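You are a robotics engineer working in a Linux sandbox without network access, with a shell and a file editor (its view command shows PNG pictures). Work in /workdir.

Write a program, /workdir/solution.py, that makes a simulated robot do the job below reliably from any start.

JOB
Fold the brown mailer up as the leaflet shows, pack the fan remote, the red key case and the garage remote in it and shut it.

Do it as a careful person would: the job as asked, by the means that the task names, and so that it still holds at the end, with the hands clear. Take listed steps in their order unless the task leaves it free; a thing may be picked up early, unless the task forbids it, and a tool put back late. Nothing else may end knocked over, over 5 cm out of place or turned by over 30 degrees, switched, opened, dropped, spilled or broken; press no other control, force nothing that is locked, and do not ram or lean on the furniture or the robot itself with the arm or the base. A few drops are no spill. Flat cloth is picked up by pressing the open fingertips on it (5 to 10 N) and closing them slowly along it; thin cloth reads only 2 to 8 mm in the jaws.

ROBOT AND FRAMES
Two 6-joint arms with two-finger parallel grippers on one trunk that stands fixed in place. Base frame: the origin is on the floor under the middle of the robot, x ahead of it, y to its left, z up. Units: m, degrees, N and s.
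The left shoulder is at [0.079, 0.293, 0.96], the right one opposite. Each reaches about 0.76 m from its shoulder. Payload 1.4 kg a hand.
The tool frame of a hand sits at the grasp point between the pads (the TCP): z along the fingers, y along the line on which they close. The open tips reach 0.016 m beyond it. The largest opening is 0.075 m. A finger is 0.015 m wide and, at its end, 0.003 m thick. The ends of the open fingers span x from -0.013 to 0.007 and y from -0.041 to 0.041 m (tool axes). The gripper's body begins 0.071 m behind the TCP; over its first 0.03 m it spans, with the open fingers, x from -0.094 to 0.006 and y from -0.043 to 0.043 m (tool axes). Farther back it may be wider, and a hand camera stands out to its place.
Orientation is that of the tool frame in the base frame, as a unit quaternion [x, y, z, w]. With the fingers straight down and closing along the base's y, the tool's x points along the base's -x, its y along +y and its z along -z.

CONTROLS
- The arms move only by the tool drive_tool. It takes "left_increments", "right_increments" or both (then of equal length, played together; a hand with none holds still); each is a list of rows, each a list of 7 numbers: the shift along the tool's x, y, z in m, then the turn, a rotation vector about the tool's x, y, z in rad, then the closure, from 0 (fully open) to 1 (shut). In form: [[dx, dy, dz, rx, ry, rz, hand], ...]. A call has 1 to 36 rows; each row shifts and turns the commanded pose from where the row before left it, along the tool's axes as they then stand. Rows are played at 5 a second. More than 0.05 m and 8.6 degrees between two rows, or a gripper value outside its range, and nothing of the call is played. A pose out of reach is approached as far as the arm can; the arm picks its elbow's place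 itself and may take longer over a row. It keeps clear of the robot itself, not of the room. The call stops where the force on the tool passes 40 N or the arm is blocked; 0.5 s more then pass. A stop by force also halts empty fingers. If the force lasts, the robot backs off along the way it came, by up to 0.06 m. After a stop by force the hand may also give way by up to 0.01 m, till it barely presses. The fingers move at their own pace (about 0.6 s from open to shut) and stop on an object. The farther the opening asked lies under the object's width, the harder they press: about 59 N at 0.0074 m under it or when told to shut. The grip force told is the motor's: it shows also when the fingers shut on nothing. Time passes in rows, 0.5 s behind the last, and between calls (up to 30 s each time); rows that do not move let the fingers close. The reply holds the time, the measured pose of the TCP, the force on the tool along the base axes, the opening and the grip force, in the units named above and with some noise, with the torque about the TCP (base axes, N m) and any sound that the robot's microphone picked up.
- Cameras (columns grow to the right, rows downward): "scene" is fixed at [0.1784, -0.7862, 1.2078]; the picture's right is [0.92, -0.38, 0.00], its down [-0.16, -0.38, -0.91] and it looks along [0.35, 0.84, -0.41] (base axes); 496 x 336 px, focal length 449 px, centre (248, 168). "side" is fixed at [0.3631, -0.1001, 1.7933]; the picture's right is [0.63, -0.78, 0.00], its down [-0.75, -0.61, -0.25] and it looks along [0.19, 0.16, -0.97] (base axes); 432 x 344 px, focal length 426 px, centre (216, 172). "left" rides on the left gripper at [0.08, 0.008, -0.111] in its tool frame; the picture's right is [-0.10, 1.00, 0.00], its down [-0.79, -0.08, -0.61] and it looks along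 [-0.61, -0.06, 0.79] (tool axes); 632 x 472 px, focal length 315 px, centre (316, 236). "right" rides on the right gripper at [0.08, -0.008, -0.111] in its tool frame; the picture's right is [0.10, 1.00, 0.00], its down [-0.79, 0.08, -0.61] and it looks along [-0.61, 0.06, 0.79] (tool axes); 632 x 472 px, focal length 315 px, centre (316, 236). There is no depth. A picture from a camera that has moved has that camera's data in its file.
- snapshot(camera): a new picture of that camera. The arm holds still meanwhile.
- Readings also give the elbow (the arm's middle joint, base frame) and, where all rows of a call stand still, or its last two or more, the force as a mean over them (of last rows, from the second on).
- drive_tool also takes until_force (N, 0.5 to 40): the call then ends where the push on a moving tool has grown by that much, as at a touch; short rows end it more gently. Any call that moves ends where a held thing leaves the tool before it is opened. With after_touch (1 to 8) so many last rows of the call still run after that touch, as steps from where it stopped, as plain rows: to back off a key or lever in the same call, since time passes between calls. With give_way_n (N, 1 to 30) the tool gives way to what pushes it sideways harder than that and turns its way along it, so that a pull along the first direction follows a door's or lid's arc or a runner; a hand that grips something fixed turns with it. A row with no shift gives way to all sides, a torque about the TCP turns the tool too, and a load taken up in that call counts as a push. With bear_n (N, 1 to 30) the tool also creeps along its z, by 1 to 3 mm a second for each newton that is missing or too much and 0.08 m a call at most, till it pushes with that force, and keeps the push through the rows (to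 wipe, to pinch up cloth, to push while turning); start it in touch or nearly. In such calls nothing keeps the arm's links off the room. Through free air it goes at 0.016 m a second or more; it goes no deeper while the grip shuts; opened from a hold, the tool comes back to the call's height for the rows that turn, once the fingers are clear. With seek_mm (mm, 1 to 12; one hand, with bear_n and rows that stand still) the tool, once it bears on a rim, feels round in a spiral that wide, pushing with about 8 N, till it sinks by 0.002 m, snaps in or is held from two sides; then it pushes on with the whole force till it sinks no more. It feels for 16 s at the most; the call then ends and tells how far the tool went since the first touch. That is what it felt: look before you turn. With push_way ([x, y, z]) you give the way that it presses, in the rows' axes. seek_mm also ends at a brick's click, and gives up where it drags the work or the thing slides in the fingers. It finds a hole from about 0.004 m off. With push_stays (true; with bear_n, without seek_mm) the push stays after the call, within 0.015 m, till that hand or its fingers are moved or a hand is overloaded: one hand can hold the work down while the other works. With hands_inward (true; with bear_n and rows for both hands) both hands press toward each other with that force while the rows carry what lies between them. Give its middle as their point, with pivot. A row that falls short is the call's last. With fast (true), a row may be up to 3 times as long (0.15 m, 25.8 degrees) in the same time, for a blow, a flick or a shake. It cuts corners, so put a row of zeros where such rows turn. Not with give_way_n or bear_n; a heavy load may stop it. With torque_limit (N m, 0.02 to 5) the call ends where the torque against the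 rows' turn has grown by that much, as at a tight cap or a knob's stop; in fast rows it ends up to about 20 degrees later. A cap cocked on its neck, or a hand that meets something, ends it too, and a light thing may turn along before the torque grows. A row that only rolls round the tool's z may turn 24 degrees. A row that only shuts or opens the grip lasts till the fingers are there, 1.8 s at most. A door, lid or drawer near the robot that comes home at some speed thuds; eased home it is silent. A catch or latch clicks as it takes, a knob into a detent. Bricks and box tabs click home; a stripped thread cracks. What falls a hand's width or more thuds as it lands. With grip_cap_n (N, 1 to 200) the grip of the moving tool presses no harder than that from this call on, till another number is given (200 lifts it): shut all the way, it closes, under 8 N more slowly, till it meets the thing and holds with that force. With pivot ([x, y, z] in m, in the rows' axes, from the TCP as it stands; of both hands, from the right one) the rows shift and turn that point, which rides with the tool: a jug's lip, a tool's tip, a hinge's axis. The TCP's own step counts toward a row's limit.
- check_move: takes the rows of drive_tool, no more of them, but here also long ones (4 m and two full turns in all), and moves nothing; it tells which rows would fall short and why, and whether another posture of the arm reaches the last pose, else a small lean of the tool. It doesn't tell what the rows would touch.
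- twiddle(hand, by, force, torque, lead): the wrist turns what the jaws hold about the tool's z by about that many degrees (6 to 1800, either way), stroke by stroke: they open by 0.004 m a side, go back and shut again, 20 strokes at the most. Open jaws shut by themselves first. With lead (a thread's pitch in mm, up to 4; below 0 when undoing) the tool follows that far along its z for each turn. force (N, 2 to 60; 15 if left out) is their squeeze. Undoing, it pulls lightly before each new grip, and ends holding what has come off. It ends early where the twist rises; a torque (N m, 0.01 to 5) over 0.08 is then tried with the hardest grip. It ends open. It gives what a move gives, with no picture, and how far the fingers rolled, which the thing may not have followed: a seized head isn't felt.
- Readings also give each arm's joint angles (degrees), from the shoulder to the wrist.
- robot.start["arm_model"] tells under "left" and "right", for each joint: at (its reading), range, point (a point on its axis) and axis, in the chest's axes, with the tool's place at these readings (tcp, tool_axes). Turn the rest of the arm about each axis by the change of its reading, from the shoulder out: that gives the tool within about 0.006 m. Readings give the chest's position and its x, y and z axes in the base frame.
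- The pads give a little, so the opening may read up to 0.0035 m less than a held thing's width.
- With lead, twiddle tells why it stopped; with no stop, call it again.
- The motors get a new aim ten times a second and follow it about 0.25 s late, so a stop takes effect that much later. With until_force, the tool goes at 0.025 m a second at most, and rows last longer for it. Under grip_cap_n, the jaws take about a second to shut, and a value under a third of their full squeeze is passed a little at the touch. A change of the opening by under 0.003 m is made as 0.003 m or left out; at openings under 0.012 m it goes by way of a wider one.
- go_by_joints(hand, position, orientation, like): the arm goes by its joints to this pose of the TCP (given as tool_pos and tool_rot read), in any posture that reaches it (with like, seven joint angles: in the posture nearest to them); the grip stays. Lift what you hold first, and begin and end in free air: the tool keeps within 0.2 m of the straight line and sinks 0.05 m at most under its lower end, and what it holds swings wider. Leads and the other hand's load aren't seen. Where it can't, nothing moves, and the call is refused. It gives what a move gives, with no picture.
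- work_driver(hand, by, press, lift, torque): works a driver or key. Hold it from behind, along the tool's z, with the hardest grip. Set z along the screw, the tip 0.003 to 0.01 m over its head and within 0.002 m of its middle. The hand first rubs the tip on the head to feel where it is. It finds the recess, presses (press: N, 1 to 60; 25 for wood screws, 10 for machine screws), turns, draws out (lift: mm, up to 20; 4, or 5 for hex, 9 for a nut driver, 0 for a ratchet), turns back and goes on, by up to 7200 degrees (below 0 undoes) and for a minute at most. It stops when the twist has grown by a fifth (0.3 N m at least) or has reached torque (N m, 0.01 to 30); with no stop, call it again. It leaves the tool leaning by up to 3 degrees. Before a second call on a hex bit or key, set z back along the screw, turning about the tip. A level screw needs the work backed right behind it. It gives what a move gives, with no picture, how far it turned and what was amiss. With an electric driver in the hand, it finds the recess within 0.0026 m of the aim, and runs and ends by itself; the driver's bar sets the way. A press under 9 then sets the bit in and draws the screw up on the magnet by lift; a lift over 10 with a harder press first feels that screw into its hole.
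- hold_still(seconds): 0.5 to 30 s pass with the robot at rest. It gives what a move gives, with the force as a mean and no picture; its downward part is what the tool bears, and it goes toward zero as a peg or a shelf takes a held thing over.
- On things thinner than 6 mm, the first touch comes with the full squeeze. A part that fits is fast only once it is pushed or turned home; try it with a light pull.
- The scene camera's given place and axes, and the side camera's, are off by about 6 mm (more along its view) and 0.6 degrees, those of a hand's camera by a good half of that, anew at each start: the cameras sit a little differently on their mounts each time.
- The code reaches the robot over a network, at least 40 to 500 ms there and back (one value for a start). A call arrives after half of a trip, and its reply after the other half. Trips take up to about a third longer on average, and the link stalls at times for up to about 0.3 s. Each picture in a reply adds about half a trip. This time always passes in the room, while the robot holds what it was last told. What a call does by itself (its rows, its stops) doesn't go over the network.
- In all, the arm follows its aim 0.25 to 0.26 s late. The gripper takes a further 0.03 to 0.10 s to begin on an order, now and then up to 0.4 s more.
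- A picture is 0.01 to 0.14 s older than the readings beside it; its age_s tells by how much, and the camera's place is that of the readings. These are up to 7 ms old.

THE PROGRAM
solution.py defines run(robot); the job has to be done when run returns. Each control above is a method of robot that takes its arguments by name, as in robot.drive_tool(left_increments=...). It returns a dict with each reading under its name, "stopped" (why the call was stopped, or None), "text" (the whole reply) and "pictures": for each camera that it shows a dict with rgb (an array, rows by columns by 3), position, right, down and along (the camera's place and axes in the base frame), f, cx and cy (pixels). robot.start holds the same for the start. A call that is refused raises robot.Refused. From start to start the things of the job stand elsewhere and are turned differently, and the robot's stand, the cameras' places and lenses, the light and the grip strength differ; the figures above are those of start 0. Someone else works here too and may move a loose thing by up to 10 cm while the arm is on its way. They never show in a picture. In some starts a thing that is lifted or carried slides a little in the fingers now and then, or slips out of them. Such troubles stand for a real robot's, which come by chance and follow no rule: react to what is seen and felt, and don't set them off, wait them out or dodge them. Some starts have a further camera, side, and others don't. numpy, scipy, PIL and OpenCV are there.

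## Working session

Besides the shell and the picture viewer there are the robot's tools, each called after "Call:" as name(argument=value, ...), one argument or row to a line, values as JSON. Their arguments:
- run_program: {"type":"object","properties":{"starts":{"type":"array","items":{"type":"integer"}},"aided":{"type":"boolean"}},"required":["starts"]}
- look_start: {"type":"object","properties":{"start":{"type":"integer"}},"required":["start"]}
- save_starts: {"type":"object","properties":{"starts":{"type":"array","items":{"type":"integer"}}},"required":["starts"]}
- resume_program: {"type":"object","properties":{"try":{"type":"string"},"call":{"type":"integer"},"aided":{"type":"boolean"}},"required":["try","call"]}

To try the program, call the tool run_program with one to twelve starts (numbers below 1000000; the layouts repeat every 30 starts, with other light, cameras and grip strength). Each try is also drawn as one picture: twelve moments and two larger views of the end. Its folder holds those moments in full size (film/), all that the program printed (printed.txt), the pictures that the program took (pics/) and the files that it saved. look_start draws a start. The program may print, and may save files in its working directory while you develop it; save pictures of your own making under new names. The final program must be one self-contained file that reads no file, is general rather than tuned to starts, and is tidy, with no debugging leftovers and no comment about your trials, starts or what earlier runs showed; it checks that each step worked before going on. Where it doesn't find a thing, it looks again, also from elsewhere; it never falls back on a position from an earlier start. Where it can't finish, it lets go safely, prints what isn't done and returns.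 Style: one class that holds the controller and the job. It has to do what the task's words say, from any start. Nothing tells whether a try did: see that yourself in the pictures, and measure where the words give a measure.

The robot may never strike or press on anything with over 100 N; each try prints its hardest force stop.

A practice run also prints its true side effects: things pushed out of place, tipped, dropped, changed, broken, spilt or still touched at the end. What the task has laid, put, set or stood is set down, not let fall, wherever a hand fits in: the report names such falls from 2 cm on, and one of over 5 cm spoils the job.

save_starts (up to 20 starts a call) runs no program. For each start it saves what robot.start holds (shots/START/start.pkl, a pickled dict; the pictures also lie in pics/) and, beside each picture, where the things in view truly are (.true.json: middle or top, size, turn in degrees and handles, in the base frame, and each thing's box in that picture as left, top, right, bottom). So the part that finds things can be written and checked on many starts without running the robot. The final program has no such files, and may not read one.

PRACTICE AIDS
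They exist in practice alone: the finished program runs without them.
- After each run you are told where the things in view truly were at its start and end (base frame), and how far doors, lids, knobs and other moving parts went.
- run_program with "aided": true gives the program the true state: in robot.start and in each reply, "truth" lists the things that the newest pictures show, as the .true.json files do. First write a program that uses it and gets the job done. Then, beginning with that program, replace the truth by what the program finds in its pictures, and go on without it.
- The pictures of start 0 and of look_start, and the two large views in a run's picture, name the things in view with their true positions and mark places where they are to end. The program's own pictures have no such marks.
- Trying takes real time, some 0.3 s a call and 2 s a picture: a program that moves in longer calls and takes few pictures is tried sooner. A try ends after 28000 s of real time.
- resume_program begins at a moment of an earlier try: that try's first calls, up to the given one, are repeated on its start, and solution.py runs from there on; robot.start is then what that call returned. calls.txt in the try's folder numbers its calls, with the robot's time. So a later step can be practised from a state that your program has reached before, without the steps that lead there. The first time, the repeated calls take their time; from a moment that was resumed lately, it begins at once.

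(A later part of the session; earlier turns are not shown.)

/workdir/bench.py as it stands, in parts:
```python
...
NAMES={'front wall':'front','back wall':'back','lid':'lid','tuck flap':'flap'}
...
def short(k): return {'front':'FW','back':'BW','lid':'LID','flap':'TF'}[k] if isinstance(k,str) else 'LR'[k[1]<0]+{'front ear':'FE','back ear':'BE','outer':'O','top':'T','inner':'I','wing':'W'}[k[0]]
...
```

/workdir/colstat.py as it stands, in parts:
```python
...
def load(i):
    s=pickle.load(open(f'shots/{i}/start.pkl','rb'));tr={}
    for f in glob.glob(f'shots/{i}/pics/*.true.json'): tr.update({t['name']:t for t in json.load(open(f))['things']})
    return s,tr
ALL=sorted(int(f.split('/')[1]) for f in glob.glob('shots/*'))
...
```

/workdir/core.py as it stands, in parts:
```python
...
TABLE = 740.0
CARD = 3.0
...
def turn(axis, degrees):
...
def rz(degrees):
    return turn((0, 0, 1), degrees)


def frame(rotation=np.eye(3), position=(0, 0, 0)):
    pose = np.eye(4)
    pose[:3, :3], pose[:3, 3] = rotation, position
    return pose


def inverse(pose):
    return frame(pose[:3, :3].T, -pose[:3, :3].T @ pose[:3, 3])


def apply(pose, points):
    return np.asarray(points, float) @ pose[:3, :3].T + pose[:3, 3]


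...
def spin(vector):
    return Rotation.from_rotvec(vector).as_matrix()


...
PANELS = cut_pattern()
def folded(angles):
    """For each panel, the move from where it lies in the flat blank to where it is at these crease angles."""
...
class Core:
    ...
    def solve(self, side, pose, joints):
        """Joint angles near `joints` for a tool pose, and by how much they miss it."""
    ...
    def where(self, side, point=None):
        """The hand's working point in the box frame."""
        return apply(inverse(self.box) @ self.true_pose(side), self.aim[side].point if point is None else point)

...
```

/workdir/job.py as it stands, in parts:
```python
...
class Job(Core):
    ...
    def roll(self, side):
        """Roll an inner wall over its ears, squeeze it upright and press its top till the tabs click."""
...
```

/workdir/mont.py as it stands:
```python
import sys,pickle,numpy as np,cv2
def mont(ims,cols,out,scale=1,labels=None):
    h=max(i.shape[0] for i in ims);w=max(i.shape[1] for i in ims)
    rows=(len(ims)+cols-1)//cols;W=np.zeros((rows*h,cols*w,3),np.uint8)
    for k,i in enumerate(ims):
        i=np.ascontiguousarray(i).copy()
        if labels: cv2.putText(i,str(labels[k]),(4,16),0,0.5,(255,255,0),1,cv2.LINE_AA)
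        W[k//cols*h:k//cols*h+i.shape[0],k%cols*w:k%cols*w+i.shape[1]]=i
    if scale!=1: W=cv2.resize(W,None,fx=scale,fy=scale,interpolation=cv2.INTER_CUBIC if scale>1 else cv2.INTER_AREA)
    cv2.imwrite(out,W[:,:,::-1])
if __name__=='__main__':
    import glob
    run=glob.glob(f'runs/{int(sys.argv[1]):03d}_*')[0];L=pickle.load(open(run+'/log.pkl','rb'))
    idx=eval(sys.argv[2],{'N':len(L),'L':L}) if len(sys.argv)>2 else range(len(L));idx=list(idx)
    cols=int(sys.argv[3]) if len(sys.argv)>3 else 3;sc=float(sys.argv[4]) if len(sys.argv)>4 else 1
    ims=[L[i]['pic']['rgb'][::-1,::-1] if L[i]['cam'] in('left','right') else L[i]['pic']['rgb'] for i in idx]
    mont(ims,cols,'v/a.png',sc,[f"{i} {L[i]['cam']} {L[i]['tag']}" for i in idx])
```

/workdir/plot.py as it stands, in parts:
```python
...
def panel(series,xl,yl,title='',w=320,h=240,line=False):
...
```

```bash
cd /workdir
cat > see.py <<'E'
from core import *

# A picture with its camera's pose; `tint` holds log red/green and blue/green over the table's, and log brightness.
View = namedtuple('View', 'pose f centre tint')
# Flat panels of one thickness: a millimetre map of which lies where, and points along their rims.
Shape = namedtuple('Shape', 'thickness labels panel points normals')
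# The rim points that a camera sees: where, the picture's direction across them, and whether a panel lies beyond.
Contour = namedtuple('Contour', 'panel points across backed')
CARD_TINT = np.array([0.28, -0.18])


def label_at(labels, points):
    cells = np.clip(points[..., :2] + 300.5, 0, 599).astype(int)
    return labels[cells[..., 0], cells[..., 1]]


def shape(outlines, thickness, spacing):
    labels, rim = np.full((600, 600), -1, np.int8), []
    for index, outline in enumerate(outlines):
        corners = np.array(outline, float)
        cv2.fillPoly(labels, [np.rint(corners[:, ::-1] + 300).astype(np.int32)], index)
        sense = np.sign(cv2.contourArea(corners.astype(np.float32), True))
        for a, b in zip(corners, np.roll(corners, -1, 0)):
            length = np.linalg.norm(b - a)
            count = int(length / spacing + 0.4)
            rim += [(index, *(a + (b - a) * (i + 0.5) / count), thickness / 2, *(sense * (b - a)[::-1] * (1, -1) / length), 0)
                    for i in range(count)]
    rim = np.array(rim)
    rim = rim[label_at(labels, rim[:, 1:4] + 1.5 * rim[:, 4:]) <= rim[:, 0]]
    return Shape(thickness, labels, rim[:, 0].astype(int), rim[:, 1:4], rim[:, 4:])


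def slab(length, width, corner=6.0):
    x, y = length / 2, width / 2
    quarter = [(x, y - corner), (x - corner, y)]
    half = quarter + [(-a, b) for a, b in quarter[::-1]]
    return shape([half + [(a, -b) for a, b in half[::-1]]], 17.0, 5.0)


BLANK = shape([panel[3] for panel in PANELS.values()], CARD, 8.0)
THINGS = {'red key case': (82, 42), 'fan remote': (88, 40), 'garage remote': (72, 40)}
SHAPES = {'mailer': BLANK, **{name: slab(*size) for name, size in THINGS.items()}}


def ramp(values, low, high):
    return np.clip((values - low) / (high - low), 0, 1)


def colours(view, name):
    """For each pixel: how much it looks like this thing, how much like what the thing lies on, and its brightness."""
    red, blue, light = np.moveaxis(view.tint, 2, 0)
    warmth = view.tint[..., :2] @ (CARD_TINT / (CARD_TINT @ CARD_TINT))
    card = ramp(warmth, 0.2, 0.8) * ramp(red, 0.8, 0.6)
    table = ramp(warmth, 0.8, 0.2) * ramp(red + blue, 0.2, 0.08) * ramp(light, -1.3, -0.9)
    if name == 'mailer':
        own, ground = card, table
    else:
        own = {'red key case': lambda: ramp(red, 0.4, 0.9) * ramp(red + blue, 0.2, 0.5),
               'fan remote': lambda: ramp(red + blue, 0.05, 0.19) * ramp(warmth, 0.9, 0.6) * ramp(light, -0.7, -0.3),
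               'garage remote': lambda: ramp(light, -0.3, -1.0) * ramp(warmth, 1.0, 0.6)}[name]()
        ground = np.minimum(table + card, 1 - own)
    return np.dstack([own, ground, light]).astype(np.float32)


def project(view, points):
    return view.centre + view.f * points[..., :2] / np.maximum(points[..., 2:], 1)


def pixels(image, places):
    return cv2.remap(image, places.astype(np.float32), None, cv2.INTER_LINEAR)


def placed(poses, panel, points):
    return np.einsum('nij,nj->ni', poses[panel, :3, :3], points) + poses[panel, :3, 3]


def nearest_panel(body, poses, rays):
    """Which panel each of a camera's rays meets first, or -1."""
    eyes = -np.einsum('pji,pj->pi', poses[:, :3, :3], poses[:, :3, 3])
    ways = rays @ poses[:, :3, :3]
    depth = (body.thickness / 2 - eyes[:, 2:]) / (ways[..., 2] + 1e-9)
    hit = (label_at(body.labels, eyes[:, None] + depth[..., None] * ways) == np.arange(len(poses))[:, None]) & (depth > 0)
    return np.where(hit.any(0), np.where(hit, depth, np.inf).argmin(0), -1)


def contour(body, poses):
    """The rim of a body whose panels have these poses in a camera's frame."""
    points, axes = placed(poses, body.panel, body.points), poses[body.panel, :3, :3]
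    outward = np.einsum('nij,nj->ni', axes, body.normals)
    across = np.cross(points, np.cross(axes[:, :, 2], outward))
    across *= np.sign(np.sum(across * outward, 1))[:, None] / (np.linalg.norm(across, axis=1)[:, None] + 1e-9)
    inside, outside = np.split(nearest_panel(body, poses, np.r_[points - 2 * across, points + 2 * across]), 2)
    seen = (inside == body.panel) & (outside != body.panel) & (points[:, 2] > 60)
    bent = np.sum(axes[:, :, 2] * poses[outside, :3, 2], 1) < 0.97
    lift = np.sum((points - poses[outside, :3, 3]) * poses[outside, :3, 2], 1) - body.thickness / 2
    seen &= (outside < 0) | bent | (np.abs(lift) > 6)
    rim = body.points + np.outer(np.sign(np.sum(across * axes[:, :, 2], 1)), (0, 0, body.thickness / 2))
    across = across[seen, :2]
    return Contour(body.panel[seen], rim[seen], across / np.linalg.norm(across, axis=1)[:, None], outside[seen] >= 0)


def evidence(image, rim, places, reach):
    """How much the picture looks like the rim at these places, judged `reach` pixels to either side of them."""
    step = reach[:, None] * rim.across
    (own, ground, light), (beyond, ground_beyond, light_beyond) = (
        np.moveaxis(pixels(image, places + sign * step), 2, 0) for sign in (-1, 1))
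    shade = beyond * np.tanh(np.abs(light - light_beyond) / 0.25)
    edge = np.where(rim.backed, 0.9 * shade - 0.2 * beyond - 0.5 * ground_beyond,
                    0.5 + 0.5 * ground_beyond + 0.6 * shade - beyond)
    return own * edge - ground


def score(body, views, images, poses, reach, shifts=np.zeros((1, 3))):
    """The evidence for a body with these panel poses, for each of the shifts; `reach` in millimetres."""
    total = np.zeros(len(shifts))
    for view, image in zip(views, images):
        local = inverse(view.pose) @ poses
        rim = contour(body, local)
        if len(rim.panel):
            points = placed(local, rim.panel, rim.points)
            places = project(view, points + (shifts @ view.pose[:3, :3])[:, None])
            total += evidence(image, rim, places, np.maximum(1.3, reach * view.f / points[:, 2])).sum(1)
    return total


def search(body, views, images, poses, centre, radius, turns, step):
    """The best of the body's places on a grid, as a move in the table's plane; `turns` are about `centre`."""
    line = step * np.arange(-(radius // step), radius // step + 1)
    shifts = np.array([(x, y, 0) for x in line for y in line])
    moves = [frame(position=centre) @ frame(rz(angle)) @ frame(position=-centre) for angle in turns]
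    scores = np.array([score(body, views, images, move @ poses, 0.8 * step, shifts) for move in moves])
    best = np.unravel_index(scores.argmax(), scores.shape)
    return frame(position=shifts[best[1]]) @ moves[best[0]], scores[best]


def fit(body, views, images, model, spread, reaches, start=None):
    """Draw a body's rims onto the pictures' edges.

    `model` gives, for deviations of the given spread, the panels' poses in each camera's frame.
    Returns the deviations, their covariance, and how much of the rim was found less what speaks against it.
    """
    x = np.zeros(len(spread)) if start is None else start
    for reach in reaches:
        poses, nudged = model(x), [model(x + 0.01 * unit) for unit in np.eye(len(x))]
        normal, gradient, found = np.diag(1 / np.square(spread)), -x / np.square(spread), 0.0
        for index, (view, image) in enumerate(zip(views, images)):
            rim = contour(body, poses[index])
            if not len(rim.panel):
                continue
            points = placed(poses[index], rim.panel, rim.points)
            places, scale = project(view, points), view.f / points[:, 2]
            offsets = np.linspace(-1, 1, 21)[:, None] * np.maximum(3, reach * scale)
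            strength = evidence(image, rim, places + offsets[..., None] * rim.across, np.maximum(1.3, 0.2 * reach * scale))
            weights = np.maximum(strength - 0.15, 0) ** 2 * np.hanning(23)[1:-1, None]
            miss = (weights * offsets).sum(0) / (weights.sum(0) + 1e-9) / scale
            trust = np.sqrt(weights.max(0)) / (1 + (3 * miss / reach) ** 2) / 4
            slopes = np.array([np.sum((project(view, placed(other[index], rim.panel, rim.points)) - places) * rim.across, 1)
                               for other in nudged]) / (0.01 * scale)
            normal, gradient = normal + (slopes * trust) @ slopes.T, gradient + (slopes * trust) @ miss
            found += strength[8:13].max(0).sum()
        x = x + np.linalg.solve(normal, gradient)
    return x, np.linalg.inv(normal), found


def nudge(x):
    """A move by three lengths and a rotation vector in degrees."""
    return frame(spin(np.radians(x[3:6])), x[:3])


def slide(x):
    """A move in the table's plane: x, y and a turn."""
    return frame(rz(x[2]), (x[0], x[1], 0))


def heading_of(pose):
    return np.degrees(np.arctan2(pose[1, 0], pose[0, 0]))


class Eyes:
    def view(self, camera, picture):
        """Balance a picture's colours on the table and the card, as this camera has shown them so far."""
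        logs = np.log(cv2.GaussianBlur(picture['rgb'].astype(np.float32), (0, 0), 0.7) + 8)
        tint = np.dstack([logs[..., 0] - logs[..., 1], logs[..., 2] - logs[..., 1], logs.mean(2)])
        lit = tint[tint[..., 2] > np.log(80)][::3]
        counts = cv2.GaussianBlur(np.histogram2d(*lit[:, :2].T, bins=120, range=[(-0.6, 0.6)] * 2)[0], (0, 0), 2)
        self.casts[camera] = self.casts.get(camera, 0) + np.sqrt(counts[:-28, 18:] * counts[28:, :-18])
        cast = np.array(np.unravel_index(self.casts[camera].argmax(), self.casts[camera].shape)) / 100 - (0.595, 0.415)
        table = lit[np.linalg.norm(lit[:, :2] - cast, axis=1) < 0.05, 2]
        pose = frame(Rotation.from_matrix(np.c_[picture['right'], picture['down'], picture['along']]).as_matrix(),
                     1000 * np.array(picture['position']))
        return View(pose, picture['f'], np.array([picture['cx'], picture['cy']]) - 0.5,
                    tint - (*cast, np.median(table) if len(table) > 200 else np.log(170)))
E
cat > t_find.py <<'E'
import time,sys
from see import *
from colstat import load,ALL
from mont import mont
np.set_printoptions(precision=1,suppress=True,linewidth=190)
FLAT=np.array(list(folded({}).values()))
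def locate(name,views,centre,radius):
    body=SHAPES[name];base=FLAT if name=='mailer' else np.eye(4)[None];ims=[colours(v,name) for v in views];pose=frame(position=centre)
    if name=='mailer': plan=[(radius,np.arange(0,360,10),20),(20,np.arange(-6,7,2),7)]
    else: plan=[(radius,np.arange(0,180,20),10),(12,np.arange(-15,16,5),4)]
    for r,t,s in plan:
        m,sc=search(body,views,ims,pose@base,pose[:3,3],r,t,s);pose=m@pose
    x,C,found=fit(body,views,ims,lambda x:[inverse(v.pose)@pose@slide(x)@base for v in views],[20,20,10],(12,8,6))
    return pose@slide(x),found
if __name__=='__main__':
  for i in eval(sys.argv[1]):
    s,tr=load(i);e=Eyes();e.casts={};t0=time.time()
    views=[e.view(c,s['pictures'][c]) for c in sys.argv[2].split(',')]
    pose,found=locate('mailer',views,np.array([430,0,TABLE]),200);t=tr['brown mailer']
    out=f"{i} mailer {pose[:2,3]-1000*np.array(t['centre'][:2])} {(heading_of(pose)-t['yaw']-90+180)%360-180:.1f} f{found:.0f} "
    true=frame(rz(t['yaw']+90),[*1000*np.array(t['centre'][:2]),TABLE]);fixed=[]
    for v in views:
        im=[colours(v,'mailer')];m,_=search(BLANK,[v],im,true@FLAT,true[:3,3],30,np.arange(-4,5,2),6)
        x,C,f=fit(BLANK,[v],im,lambda x:[inverse(v.pose@nudge(x))@m@true@FLAT],[8,8,15,0.8,0.8,0.8],(12,8,6,6));fixed.append(v._replace(pose=inverse(m)@v.pose@nudge(x)));out+=f' {f:.0f}'
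    for n in THINGS:
        p,f=locate(n,fixed,np.array([480,0,TABLE]),520);t=tr.get(n)
        if t:
            d=p[:2,3]-1000*np.array(t['centre'][:2]);a=(heading_of(p)-t['yaw'])%180-90
            out+=f" | {n[:3]} {d} {a:.0f} f{f:.0f}"+(' BAD' if np.linalg.norm(d)>10 or abs(a)>10 else '')
    print(out,f'{time.time()-t0:.1f}s')
E
python3 t_find.py "range(12)" side,scene
```

```text
0 mailer [-3.  -0.6] -0.5 f85  125 161 | red [1.6 0.1] -1 f49 | fan [-1.   1.3] -1 f53 | gar [ 1.7 -2.5] -2 f25 2.6s
1 mailer [ 2.1 18.8] 0.9 f72  162 171 | red [-0.1 -4.2] 2 f29 | fan [ 1.4 -1.8] -2 f38 | gar [3.4 7.5] -46 f15 BAD 2.7s
2 mailer [3.9 1.4] 0.3 f42  133 148 | red [ 4.3 -5.9] -6 f13 | fan [0.9 0.5] -1 f59 | gar [1.3 3.3] 1 f29 2.3s
3 mailer [ 1.8 -1.6] -0.1 f145  161 176 | red [-1.4  0.1] 1 f38 | fan [ 0.5 -0.8] 3 f43 | gar [-1.7  1.9] -0 f54 2.4s
4 mailer [-14.8 -12. ] 0.9 f59  135 171 | red [-2.9  2.3] 0 f13 | fan [2.2 0.3] -1 f70 | gar [-0.2  2.1] 0 f51 2.5s
5 mailer [2.  3.9] -0.2 f135  96 139 | red [-0.2 -0.8] -1 f17 | fan [-2.3  1.9] 2 f16 | gar [-2.5  2.4] -1 f11 2.7s
6 mailer [-2.5 -4.1] 0.1 f-8  122 143 | red [-4.6 -3.6] -12 f3 BAD | fan [1.5 1.8] 0 f66 | gar [-0.9  2.6] -1 f48 2.4s
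7 mailer [4.2 1.6] 0.0 f291  141 168 | red [ 0.7 -2.7] 3 f17 | fan [ 637.9 -763.5] 33 f12 BAD | gar [-0.8  1.2] 3 f23 2.3s
8 mailer [-1.7  3.5] 0.1 f269  133 171 | red [ 3.5 -0.8] -4 f24 | fan [2.  0.4] -1 f48 | gar [-0.6  2.9] 2 f52 2.4s
9 mailer [-2.9  0.9] 0.3 f69  109 148 | red [ 5.5 -3.6] 1 f10 | fan [-1.6 -0.4] 2 f44 | gar [-1.4  2. ] 1 f42 2.5s
10 mailer [-4.4  3.1] -0.0 f142  118 164 | red [  1.8 -11.1] -12 f3 BAD | fan [-190.3 -794. ] -85 f20 BAD | gar [-0.6  1.5] -1 f16 2.6s
11 mailer [-9.6 -2.4] -0.4 f65  138 163 | red [  1.4 -10.6] -11 f-11 BAD | fan [-0.9  1.5] -2 f30 | gar [-5.8  4.3] -1 f21 2.6s
```

```bash
cd /workdir; cat > t_maps.py <<'E'
from t_find import *
ims=[]
for i in eval(sys.argv[1]):
    s,tr=load(i);e=Eyes();e.casts={}
    for c in sys.argv[2].split(','):
        v=e.view(c,s['pictures'][c])
        for n in THINGS:
            X=apply(inverse(v.pose),1000*np.array(tr[n]['centre']));u=project(v,X);r=80*v.f/X[2];k=65/r
            M=np.array([[k,0,65-k*u[0]],[0,k,65-k*u[1]]]);a=cv2.warpAffine(s['pictures'][c]['rgb'],M,(130,130),flags=cv2.INTER_LINEAR)
            m=colours(v,n);m[...,2]=0;b=cv2.warpAffine((m*255).astype(np.uint8),M,(130,130),flags=cv2.INTER_LINEAR);ims+=[a,b]
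mont(ims,12,'v/a.png',1)
E
python3 t_maps.py "[1,2,5,6,7,10,11]" side,scene
```

```text
(no output)
```

View /workdir/v/a.png

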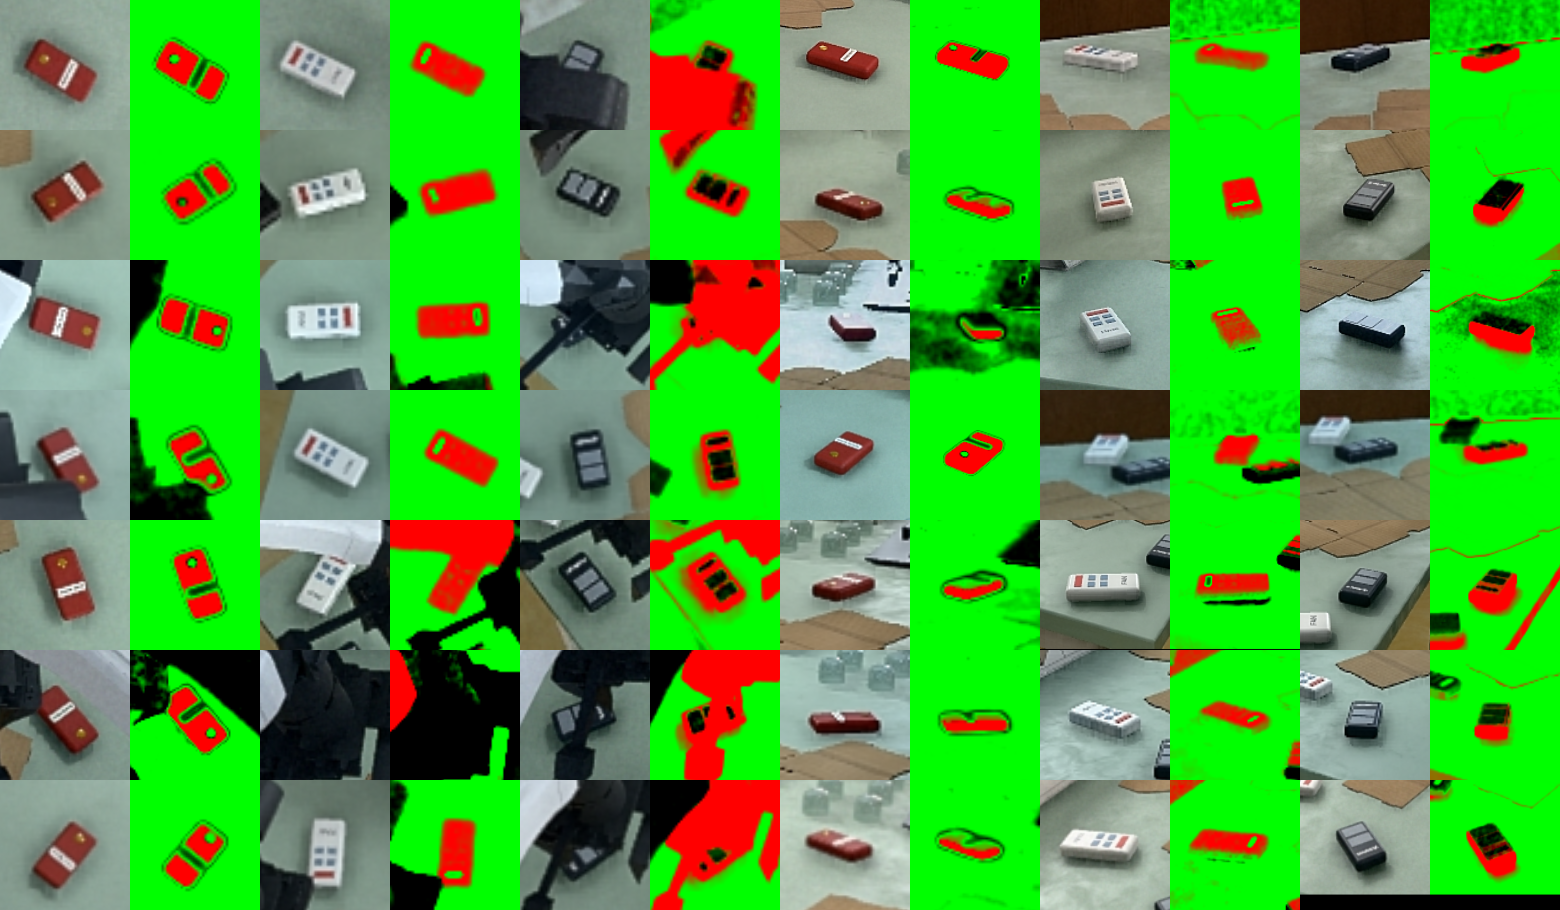

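```bash
cd /workdir; python3 - <<'E'
s=open('see.py').read()
a=s.index('def colours');b=s.index('def project')
s=s[:a]+'''def colours(view, name):
    """For each pixel: how much it looks like this thing, how much like what the thing lies on, and its brightness."""
    red, blue, light = np.moveaxis(view.tint, 2, 0)
    warmth, purple = ramp(2.53 * red - 1.62 * blue, 0.2, 0.8), 0.54 * red + 0.84 * blue
    foreign, dark = ramp(purple, 0.04, 0.12), ramp(light, -0.7, -1.2)
    if name == 'mailer':
        own, ground = warmth * ramp(red, 0.8, 0.6) * ramp(purple, 0.2, 0.1), (1 - warmth) * (1 - foreign) * (1 - dark)
    elif name == 'red key case':
        own, ground = ramp(purple, 0.08, 0.22) * ramp(red, 0.2, 0.35), ramp(purple, 0.16, 0.06) * (1 - dark)
    else:
        plain = ramp(red, 0.4, 0.25)
        own = foreign * ramp(light, -0.6, -0.2) if name == 'fan remote' else np.maximum(dark, foreign * ramp(light, 0.1, -0.2))
        own, ground = own * plain, (1 - foreign) * (1 - dark)
    return np.dstack([own, ground, light]).astype(np.float32)


'''+s[b:]
s=s.replace("CARD_TINT = np.array([0.28, -0.18])\n","")
open('see.py','w').write(s)
E
python3 t_maps.py "[1,2,5,6,7,10,11]" side,scene; python3 t_find.py "range(30)" side,scene
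```

```text
0 mailer [-3.  -0.6] -0.5 f85  126 161 | red [ 1.5 -1.3] -0 f89 | fan [-1.1  1. ] -1 f59 | gar [-1.2 -3.1] -6 f30 2.2s
1 mailer [ 2.1 18.8] 0.9 f72  162 171 | red [-2.3 -2.3] -0 f84 | fan [ 1.7 -0.6] -3 f49 | gar [2.7 5.4] -0 f20 2.1s
2 mailer [3.9 1.4] 0.3 f42  133 147 | red [ 0.6 -2.7] -2 f83 | fan [0.9 0.2] -1 f65 | gar [-0.2  3.3] -0 f55 2.0s
3 mailer [ 1.8 -1.6] -0.1 f143  160 173 | red [-2.6 -2.1] 0 f65 | fan [ 0.5 -0.7] 3 f50 | gar [-1.9  2.1] 1 f60 1.9s
4 mailer [-14.8 -12. ] 0.9 f58  135 170 | red [-2.4 -2.1] -1 f69 | fan [2.3 0.4] -1 f82 | gar [-1.5  3.1] 1 f69 1.8s
5 mailer [2. 4.] -0.2 f136  101 134 | red [-0.  -1.2] -0 f52 | fan [-2.4  1.7] 2 f16 | gar [-1.6  3.2] -6 f20 2.0s
6 mailer [-2.5 -4. ] 0.1 f-8  121 144 | red [ 0.3 -2.2] -3 f60 | fan [1.7 2.1] 0 f62 | gar [-1.4  3.4] 1 f70 2.1s
7 mailer [4.2 1.6] 0.1 f290  141 167 | red [-0.9 -1.3] 0 f78 | fan [-1.3  4.5] -0 f29 | gar [-4.   2.8] 3 f59 2.0s
8 mailer [-1.7  3.5] 0.1 f270  135 170 | red [ 0.2 -1.9] -1 f88 | fan [2.1 1.2] -0 f62 | gar [-1.1  6.9] -3 f50 1.9s
9 mailer [-3.   0.9] 0.3 f71  109 148 | red [ 0.9 -1.8] -0 f57 | fan [-1.4 -0.4] 4 f48 | gar [-2.   3.5] 1 f47 2.1s
10 mailer [-4.4  3.1] 0.0 f143  120 163 | red [-0.7 -1.6] 0 f81 | fan [-188.2 -794.2] -85 f22 BAD | gar [-0.5  1.3] 6 f39 2.0s
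11 mailer [-9.6 -2.4] -0.4 f69  140 162 | red [ 0.2 -1.2] -0 f65 | fan [-3.6  2. ] -1 f31 | gar [-4.3  5.6] -0 f36 2.0s
12 mailer [0.3 2.5] 0.6 f308  167 159 | red [-2.1  0.2] -0 f53 | fan [-1.3  0.8] -1 f59 | gar [1.4 2.2] 4 f34 2.0s
13 mailer [-7.3  5.5] 0.5 f6  104 113 | red [-1.5 -2.7] -0 f80 | fan [1.1 2.6] -1 f56 | gar [0.2 4.9] -3 f37 2.0s
14 mailer [ 3.4 -6.9] -0.3 f95  79 129 | red [ 0.4 -2.7] 0 f84 | fan [1.9 1.9] 0 f57 | gar [0.1 2.7] 1 f64 2.0s
15 mailer [ 8.6 -3. ] 0.1 f6  132 164 | red [-0.3 -1.2] 0 f68 | fan [-2.9  1.2] -7 f20 | gar [-1.4 18.6] -6 f32 BAD 1.8s
16 mailer [ 2.1 -3.3] 0.1 f257  115 155 | red [-1.  -0.7] -0 f80 | fan [-1.1  2.1] -4 f35 | gar [2.5 1.8] -1 f58 1.9s
17 mailer [ 7.3 -5.7] 0.7 f71  121 149 | red [-0.9 -3.4] 1 f69 | fan [ 1.6 -0.3] 1 f39 | gar [-0.8  2. ] -0 f36 1.9s
18 mailer [-2.8  0.4] -0.8 f87  111 160 | red [ 2.6 -1.2] 1 f81 | fan [-2.2 -0.3] 2 f48 | gar [1.8 2.9] 2 f53 1.9s
19 mailer [ 0.9 -5. ] -0.0 f125  107 153 | red [-3.8 -2. ] -1 f59 | fan [-0.3 -0. ] -3 f37 | gar [-1.5  4.8] -1 f37 1.9s
20 mailer [-9.2  4.6] 0.1 f116  138 168 | red [-0.6 -1. ] 1 f78 | fan [2.5 0.3] 2 f51 | gar [0.8 2.6] -3 f67 1.9s
21 mailer [-1. -5.] -0.1 f168  151 116 | red [ 2.4 -1.7] -0 f68 | fan [-6.2  4.5] 2 f7 | gar [-4.7  4.5] -1 f56 1.9s
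22 mailer [-6.6  2. ] -0.1 f124  85 139 | red [ 3.5 -6.3] 11 f49 BAD | fan [ 0.4 -1.9] 2 f18 | gar [-0.8  3. ] 2 f48 1.8s
23 mailer [-3.9 -1.8] 0.1 f190  128 145 | red [-4.  -3.9] 11 f35 BAD | fan [ 236.8 -337.1] -85 f16 BAD | gar [-0.5  1.4] 1 f52 1.8s
24 mailer [17.7 19.9] 0.1 f35  146 169 | red [-4.2 -2.6] -1 f62 | fan [ 2.6 -1.4] -1 f72 | gar [1.9 3.2] 2 f69 1.8s
25 mailer [ 1.4 -0. ] -0.1 f242  129 171 | red [-0.6 -1.6] 1 f72 | fan [0.9 1.2] 1 f80 | gar [-0.4  4.6] -5 f59 1.9s
26 mailer [4.4 4.5] 0.6 f-52  104 136 | red [-1.6 -4.4] -1 f75 | fan [ 5.9 -3.1] -6 f6 | gar [3.6 0.8] 0 f55 1.9s
27 mailer [-14.2   8.1] 0.5 f118  123 169 | red [-2.1 -0.8] -1 f61 | fan [-0.2  0.7] 0 f67 | gar [-0.7  6.6] 6 f42 2.0s
28 mailer [-13.1 -23.2] 0.0 f-1  105 172 | red [-1.6 -1.7] 0 f37 | fan [ 211.7 -129.5] -8 f26 BAD | gar [1.2 1. ] 4 f70 2.0s
29 mailer [ 1.2 -1.7] -0.5 f91  147 173 | red [ 3.6 -2.7] 1 f86 | fan [1.8 3.3] 3 f28 | gar [-2.6  1.9] 0 f48 2.0s
```

View /workdir/v/a.png

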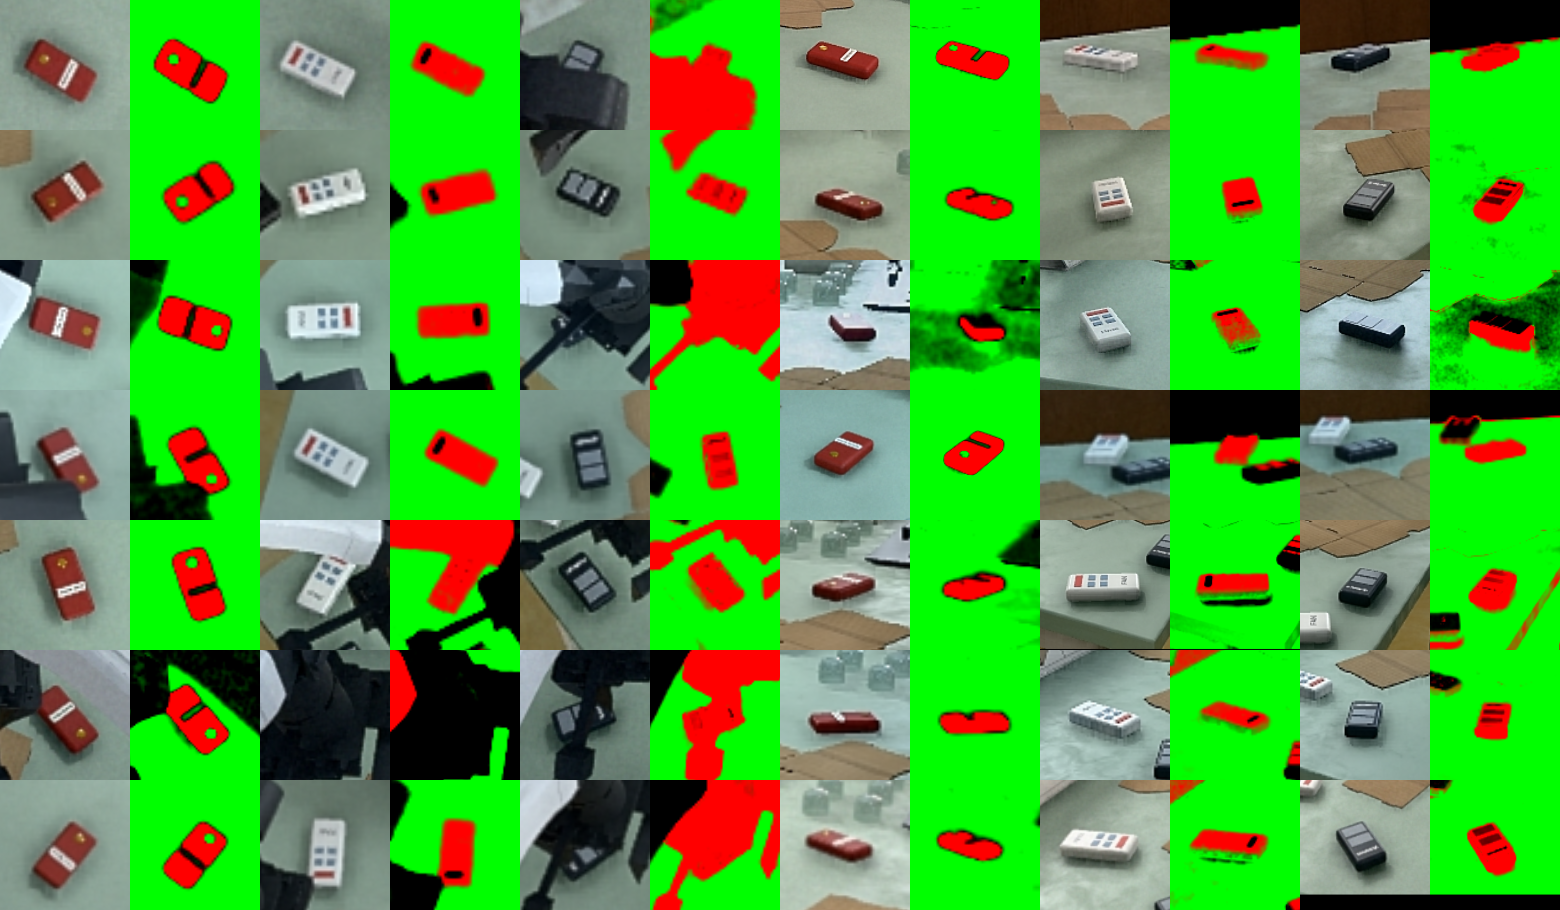

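```bash
cd /workdir; cat >> see.py <<'E'

    def panels(self, box, angles):
        return box @ np.array(list(folded(angles).values()))

    def follow(self, views, images, box, expected):
        """The mailer's pose and crease angles near these, and how well they explain the pictures."""
        prior = {**self.angles, **expected}
        angles = dict(prior)
        spread = {name: 25.0 if name in expected else 6.0 if name in SAGGING else 3.0 for name in prior}
        for reach, step in ((5, 6), (3, 3)):
            box = search(BLANK, views, images, self.panels(box, angles), box[:3, 3], 3 * reach, (-step / 2, 0, step / 2), reach)[0] @ box
            for name in angles:
                width = 3 * spread[name] * (1 if reach == 5 else 0.5)
                tries = [angle for angle in angles[name] + step * np.arange(-(width // step), width // step + 1) if -4 < angle < 135]
                angles[name] = max(tries or [prior[name]], key=lambda angle: score(
                    BLANK, views, images, self.panels(box, {**angles, name: angle}), reach) - ((angle - prior[name]) / spread[name]) ** 2)

        def state(x):
            return box @ slide(x), {name: prior[name] + change for name, change in zip(prior, x[3:])}

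        def model(x):
            poses = self.panels(*state(x))
            return [inverse(view.pose) @ poses for view in views]

        x = fit(BLANK, views, images, model, [10, 10, 4, *spread.values()], (8, 6, 5),
                np.r_[0, 0, 0, [angles[name] - prior[name] for name in prior]])[0]
        return score(BLANK, views, images, self.panels(*state(x)), 3)[0], *state(x)
E
sed -i "s/^THINGS = /SAGGING = ('front', 'back', ('outer', LEFT), ('outer', RIGHT))\nTHINGS = /" see.py
cat > t_track.py <<'E'
from t_find import *
import pickle,glob
from bench import NAMES,showang,short
s,tr=load(3);e=Eyes();e.casts={};t=tr['brown mailer'];true=frame(rz(t['yaw']+90),[*1000*np.array(t['centre'][:2]),TABLE]);CAM={}
for c in('side','scene'):
    v=e.view(c,s['pictures'][c]);im=[colours(v,'mailer')];m,_=search(BLANK,[v],im,true@FLAT,true[:3,3],30,np.arange(-4,5,2),6)
    x,C,f=fit(BLANK,[v],im,lambda x:[inverse(v.pose@nudge(x))@m@true@FLAT],[8,8,15,0.8,0.8,0.8],(12,8,6,6));CAM[c]=inverse(m)@v.pose@nudge(x)
def cases(runs):
    for r in runs:
        L=pickle.load(open(glob.glob(f'runs/{r:03d}_*/log.pkl')[0],'rb'));A={k:0. for k in PANELS if k!='floor'}
        for l in L[::-1]: A.update({NAMES[t['name'][13:]]:t['now'] for t in l['truth'] if 'now' in t and t['name'][13:] in NAMES})
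        for i in range(len(L)):
            a={NAMES[t['name'][13:]]:t['now'] for l in L[max(0,i-1):i+1] for t in l['truth'] if 'now' in t and t['name'][13:] in NAMES};A.update(a)
            if i and L[i]['cam']=='scene' and L[i-1]['cam']=='side':
                m=[t for l in L[i-1:i+1] for t in l['truth'] if t['name']=='brown mailer']
                if m and m[0]['tilt']<3: yield r,i,L[i-1:i+1],frame(rz(m[0]['yaw']+90),[*1000*np.array(m[0]['centre'][:2]),TABLE]),dict(A),a
def draw(v,rgb,poses,half=230,size=400):
    c=apply(inverse(v.pose),poses[0,:3,3]+[20,0,50]);u=project(v,c);k=size/2/(half*v.f/c[2]);M=np.array([[k,0,size/2-k*u[0]],[0,k,size*0.4-k*u[1]]])
    im=cv2.warpAffine(rgb,M,(size,int(size*0.8)),flags=cv2.INTER_CUBIC);local=inverse(v.pose)@poses;rim=contour(BLANK,local)
    for p,b in zip(project(v,placed(local,rim.panel,rim.points))@M[:,:2].T+M[:,2],rim.backed): cv2.circle(im,(int(p[0]*8),int(p[1]*8)),8,(0,255,255) if b else (255,0,0),-1,cv2.LINE_AA,3)
    return im
if __name__=='__main__':
    rng=np.random.default_rng(0);ims=[];E=[]
    for n,(r,i,ls,box,A,seen) in enumerate(cases(eval(sys.argv[1]))):
        if n%int(sys.argv[2]): continue
        views=[e.view(l['cam'],l['pic'])._replace(pose=CAM[l['cam']]) for l in ls];images=[colours(v,'mailer') for v in views]
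        moved=[k for k in A if abs(A[k])>5];exp=[moved[j] for j in rng.permutation(len(moved))[:2]]
        e.angles={k:A[k]+rng.normal()*(4 if k in SAGGING else 2)*(k in moved) for k in A};t0=time.time()
        sc,b,a=e.follow(views,images,box@slide(rng.normal(size=3)*[4,4,1.5]),{k:A[k]+rng.normal()*12 for k in exp});d=inverse(box)@b
        E.append([*d[:2,3],heading_of(d)])
        print(r,i,f'{sc:.0f}',d[:2,3],f'{heading_of(d):.1f}',' '.join(f"{'*'*(k in exp)}{short(k)}{A[k]:.0f}{a[k]-A[k]:+.0f}" for k in seen if abs(a[k]-A[k])>4 or k in exp),f'{time.time()-t0:.1f}s')
        if len(ims)<12: ims+=[draw(v,l['pic']['rgb'],e.panels(b,a)) for v,l in zip(views,ls)]
    print(np.mean(E,0),np.std(E,0));mont(ims,4,'v/a.png')
E
python3 t_track.py "[54,58,62,66,68,70,71]" 3
```

```text
54 1 313 [0.3 0.5] -0.4 *LI38+0 *LFE102+0 0.3s
54 9 321 [-0.1 -0.1] -0.1 *FW49-1 *BW46-0 0.3s
54 17 271 [-0.9 -0.6] 0.0 *RI53+1 0.3s
54 24 280 [ 0.5 -0.7] 0.5 *RI28+1 *FW50-1 0.4s
54 31 232 [ 0.4 -0.8] -0.6 *RFE97+5 *RO60-1 0.3s
58 4 275 [-0.7 -0.1] -0.4 *RT9-4 *BW46-0 0.3s
58 11 305 [-0.5 -0.2] -0.1 *LBE91+0 0.3s
58 19 232 [1.6 1.6] -1.1 *LFE70+8 0.3s
58 29 262 [-0.7  0.1] -0.1 *LBE40-1 *FW57-1 0.3s
62 3 290 [-0.3 -0.4] 0.3 *LBE90-17 *RI19+2 0.3s
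62 10 205 [-0.3 -0.4] 0.4 *LBE90-44 *RBE92-9 0.3s
62 16 215 [-0.6 -0.8] 0.5 *LBE88-44 *BW89-1 0.3s
62 22 216 [-0.2 -0.4] -0.1 *RBE89-16 0.3s
66 2 143 [ 0.2 -0.8] -0.4 RO90-5 *RI91-57 RT90-4 *RFE90-3 0.3s
66 9 138 [ 0.2 -0.3] -0.0 *LFE101+8 *LI19+1 0.3s
66 16 113 [-0.2 -1. ] 0.3 *LI61+7 *RO90+33 0.3s
66 22 66 [-15.    0.7] -0.6 *RI90-14 *BW90-9 FW87+13 0.3s
66 28 105 [-0.1 -0.5] -0.4 *LO90-2 RO90+4 RI90-4 *LFE90-1 0.3s
68 7 122 [0.5 0.1] 0.0 *FW89+11 *RI90+9 LFE90-8 LT85+4 0.3s
68 15 119 [-0.2 -0.3] 0.3 *LID5+1 *RT89+3 0.3s
68 21 141 [-0.3 -1.5] -0.0 *LID-6+0 *BW88-0 0.3s
68 28 143 [0.8 1.1] -0.8 LO90+6 *TF102-0 *RI90-61 0.4s
68 34 134 [-0.1  0.4] -0.3 *LI94-4 TF102-5 0.4s
70 5 122 [-0.6  1.7] -0.5 *LO90-1 *LBE90-4 0.4s
70 13 122 [-0.2 -1.5] -0.3 *RO90+1 *LT85+7 0.4s
70 19 107 [-0.2 -0.2] -0.2 *LT85+15 *RW89+0 0.4s
70 27 149 [-0.4 -0.5] -0.4 *RI92-71 LT85-5 RO90+8 *LI95+9 0.4s
70 33 102 [-0.2 -0.1] 0.0 *LW89+7 0.3s
70 39 80 [-13.2  -0.6] -0.3 LID86+10 FW91+12 *BW91-11 0.3s
70 45 139 [-0.3 -0.6] -0.4 *LT85+4 0.4s
71 5 98 [-0.3  0. ] -0.6 *TF118-1 *RT88-25 RO90+8 LO90+4 LFE90-5 0.3s
71 11 83 [-0.4 -1. ] 0.4 RI92+4 *LT85+4 *LO90-1 0.4s
71 17 69 [-0.6 -1. ] -0.3 FW90+9 *RT88+5 *BW91+0 0.4s
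71 23 49 [-0.4 -5.1] -0.6 *LID91+1 RO90+11 *LO90-6 0.4s
71 29 64 [-0.3 -0.7] -0.5 *LID91+1 RO90+11 LW89-5 *BW91+0 0.4s
[-0.9 -0.4 -0.2] [3.3 1.1 0.4]
```

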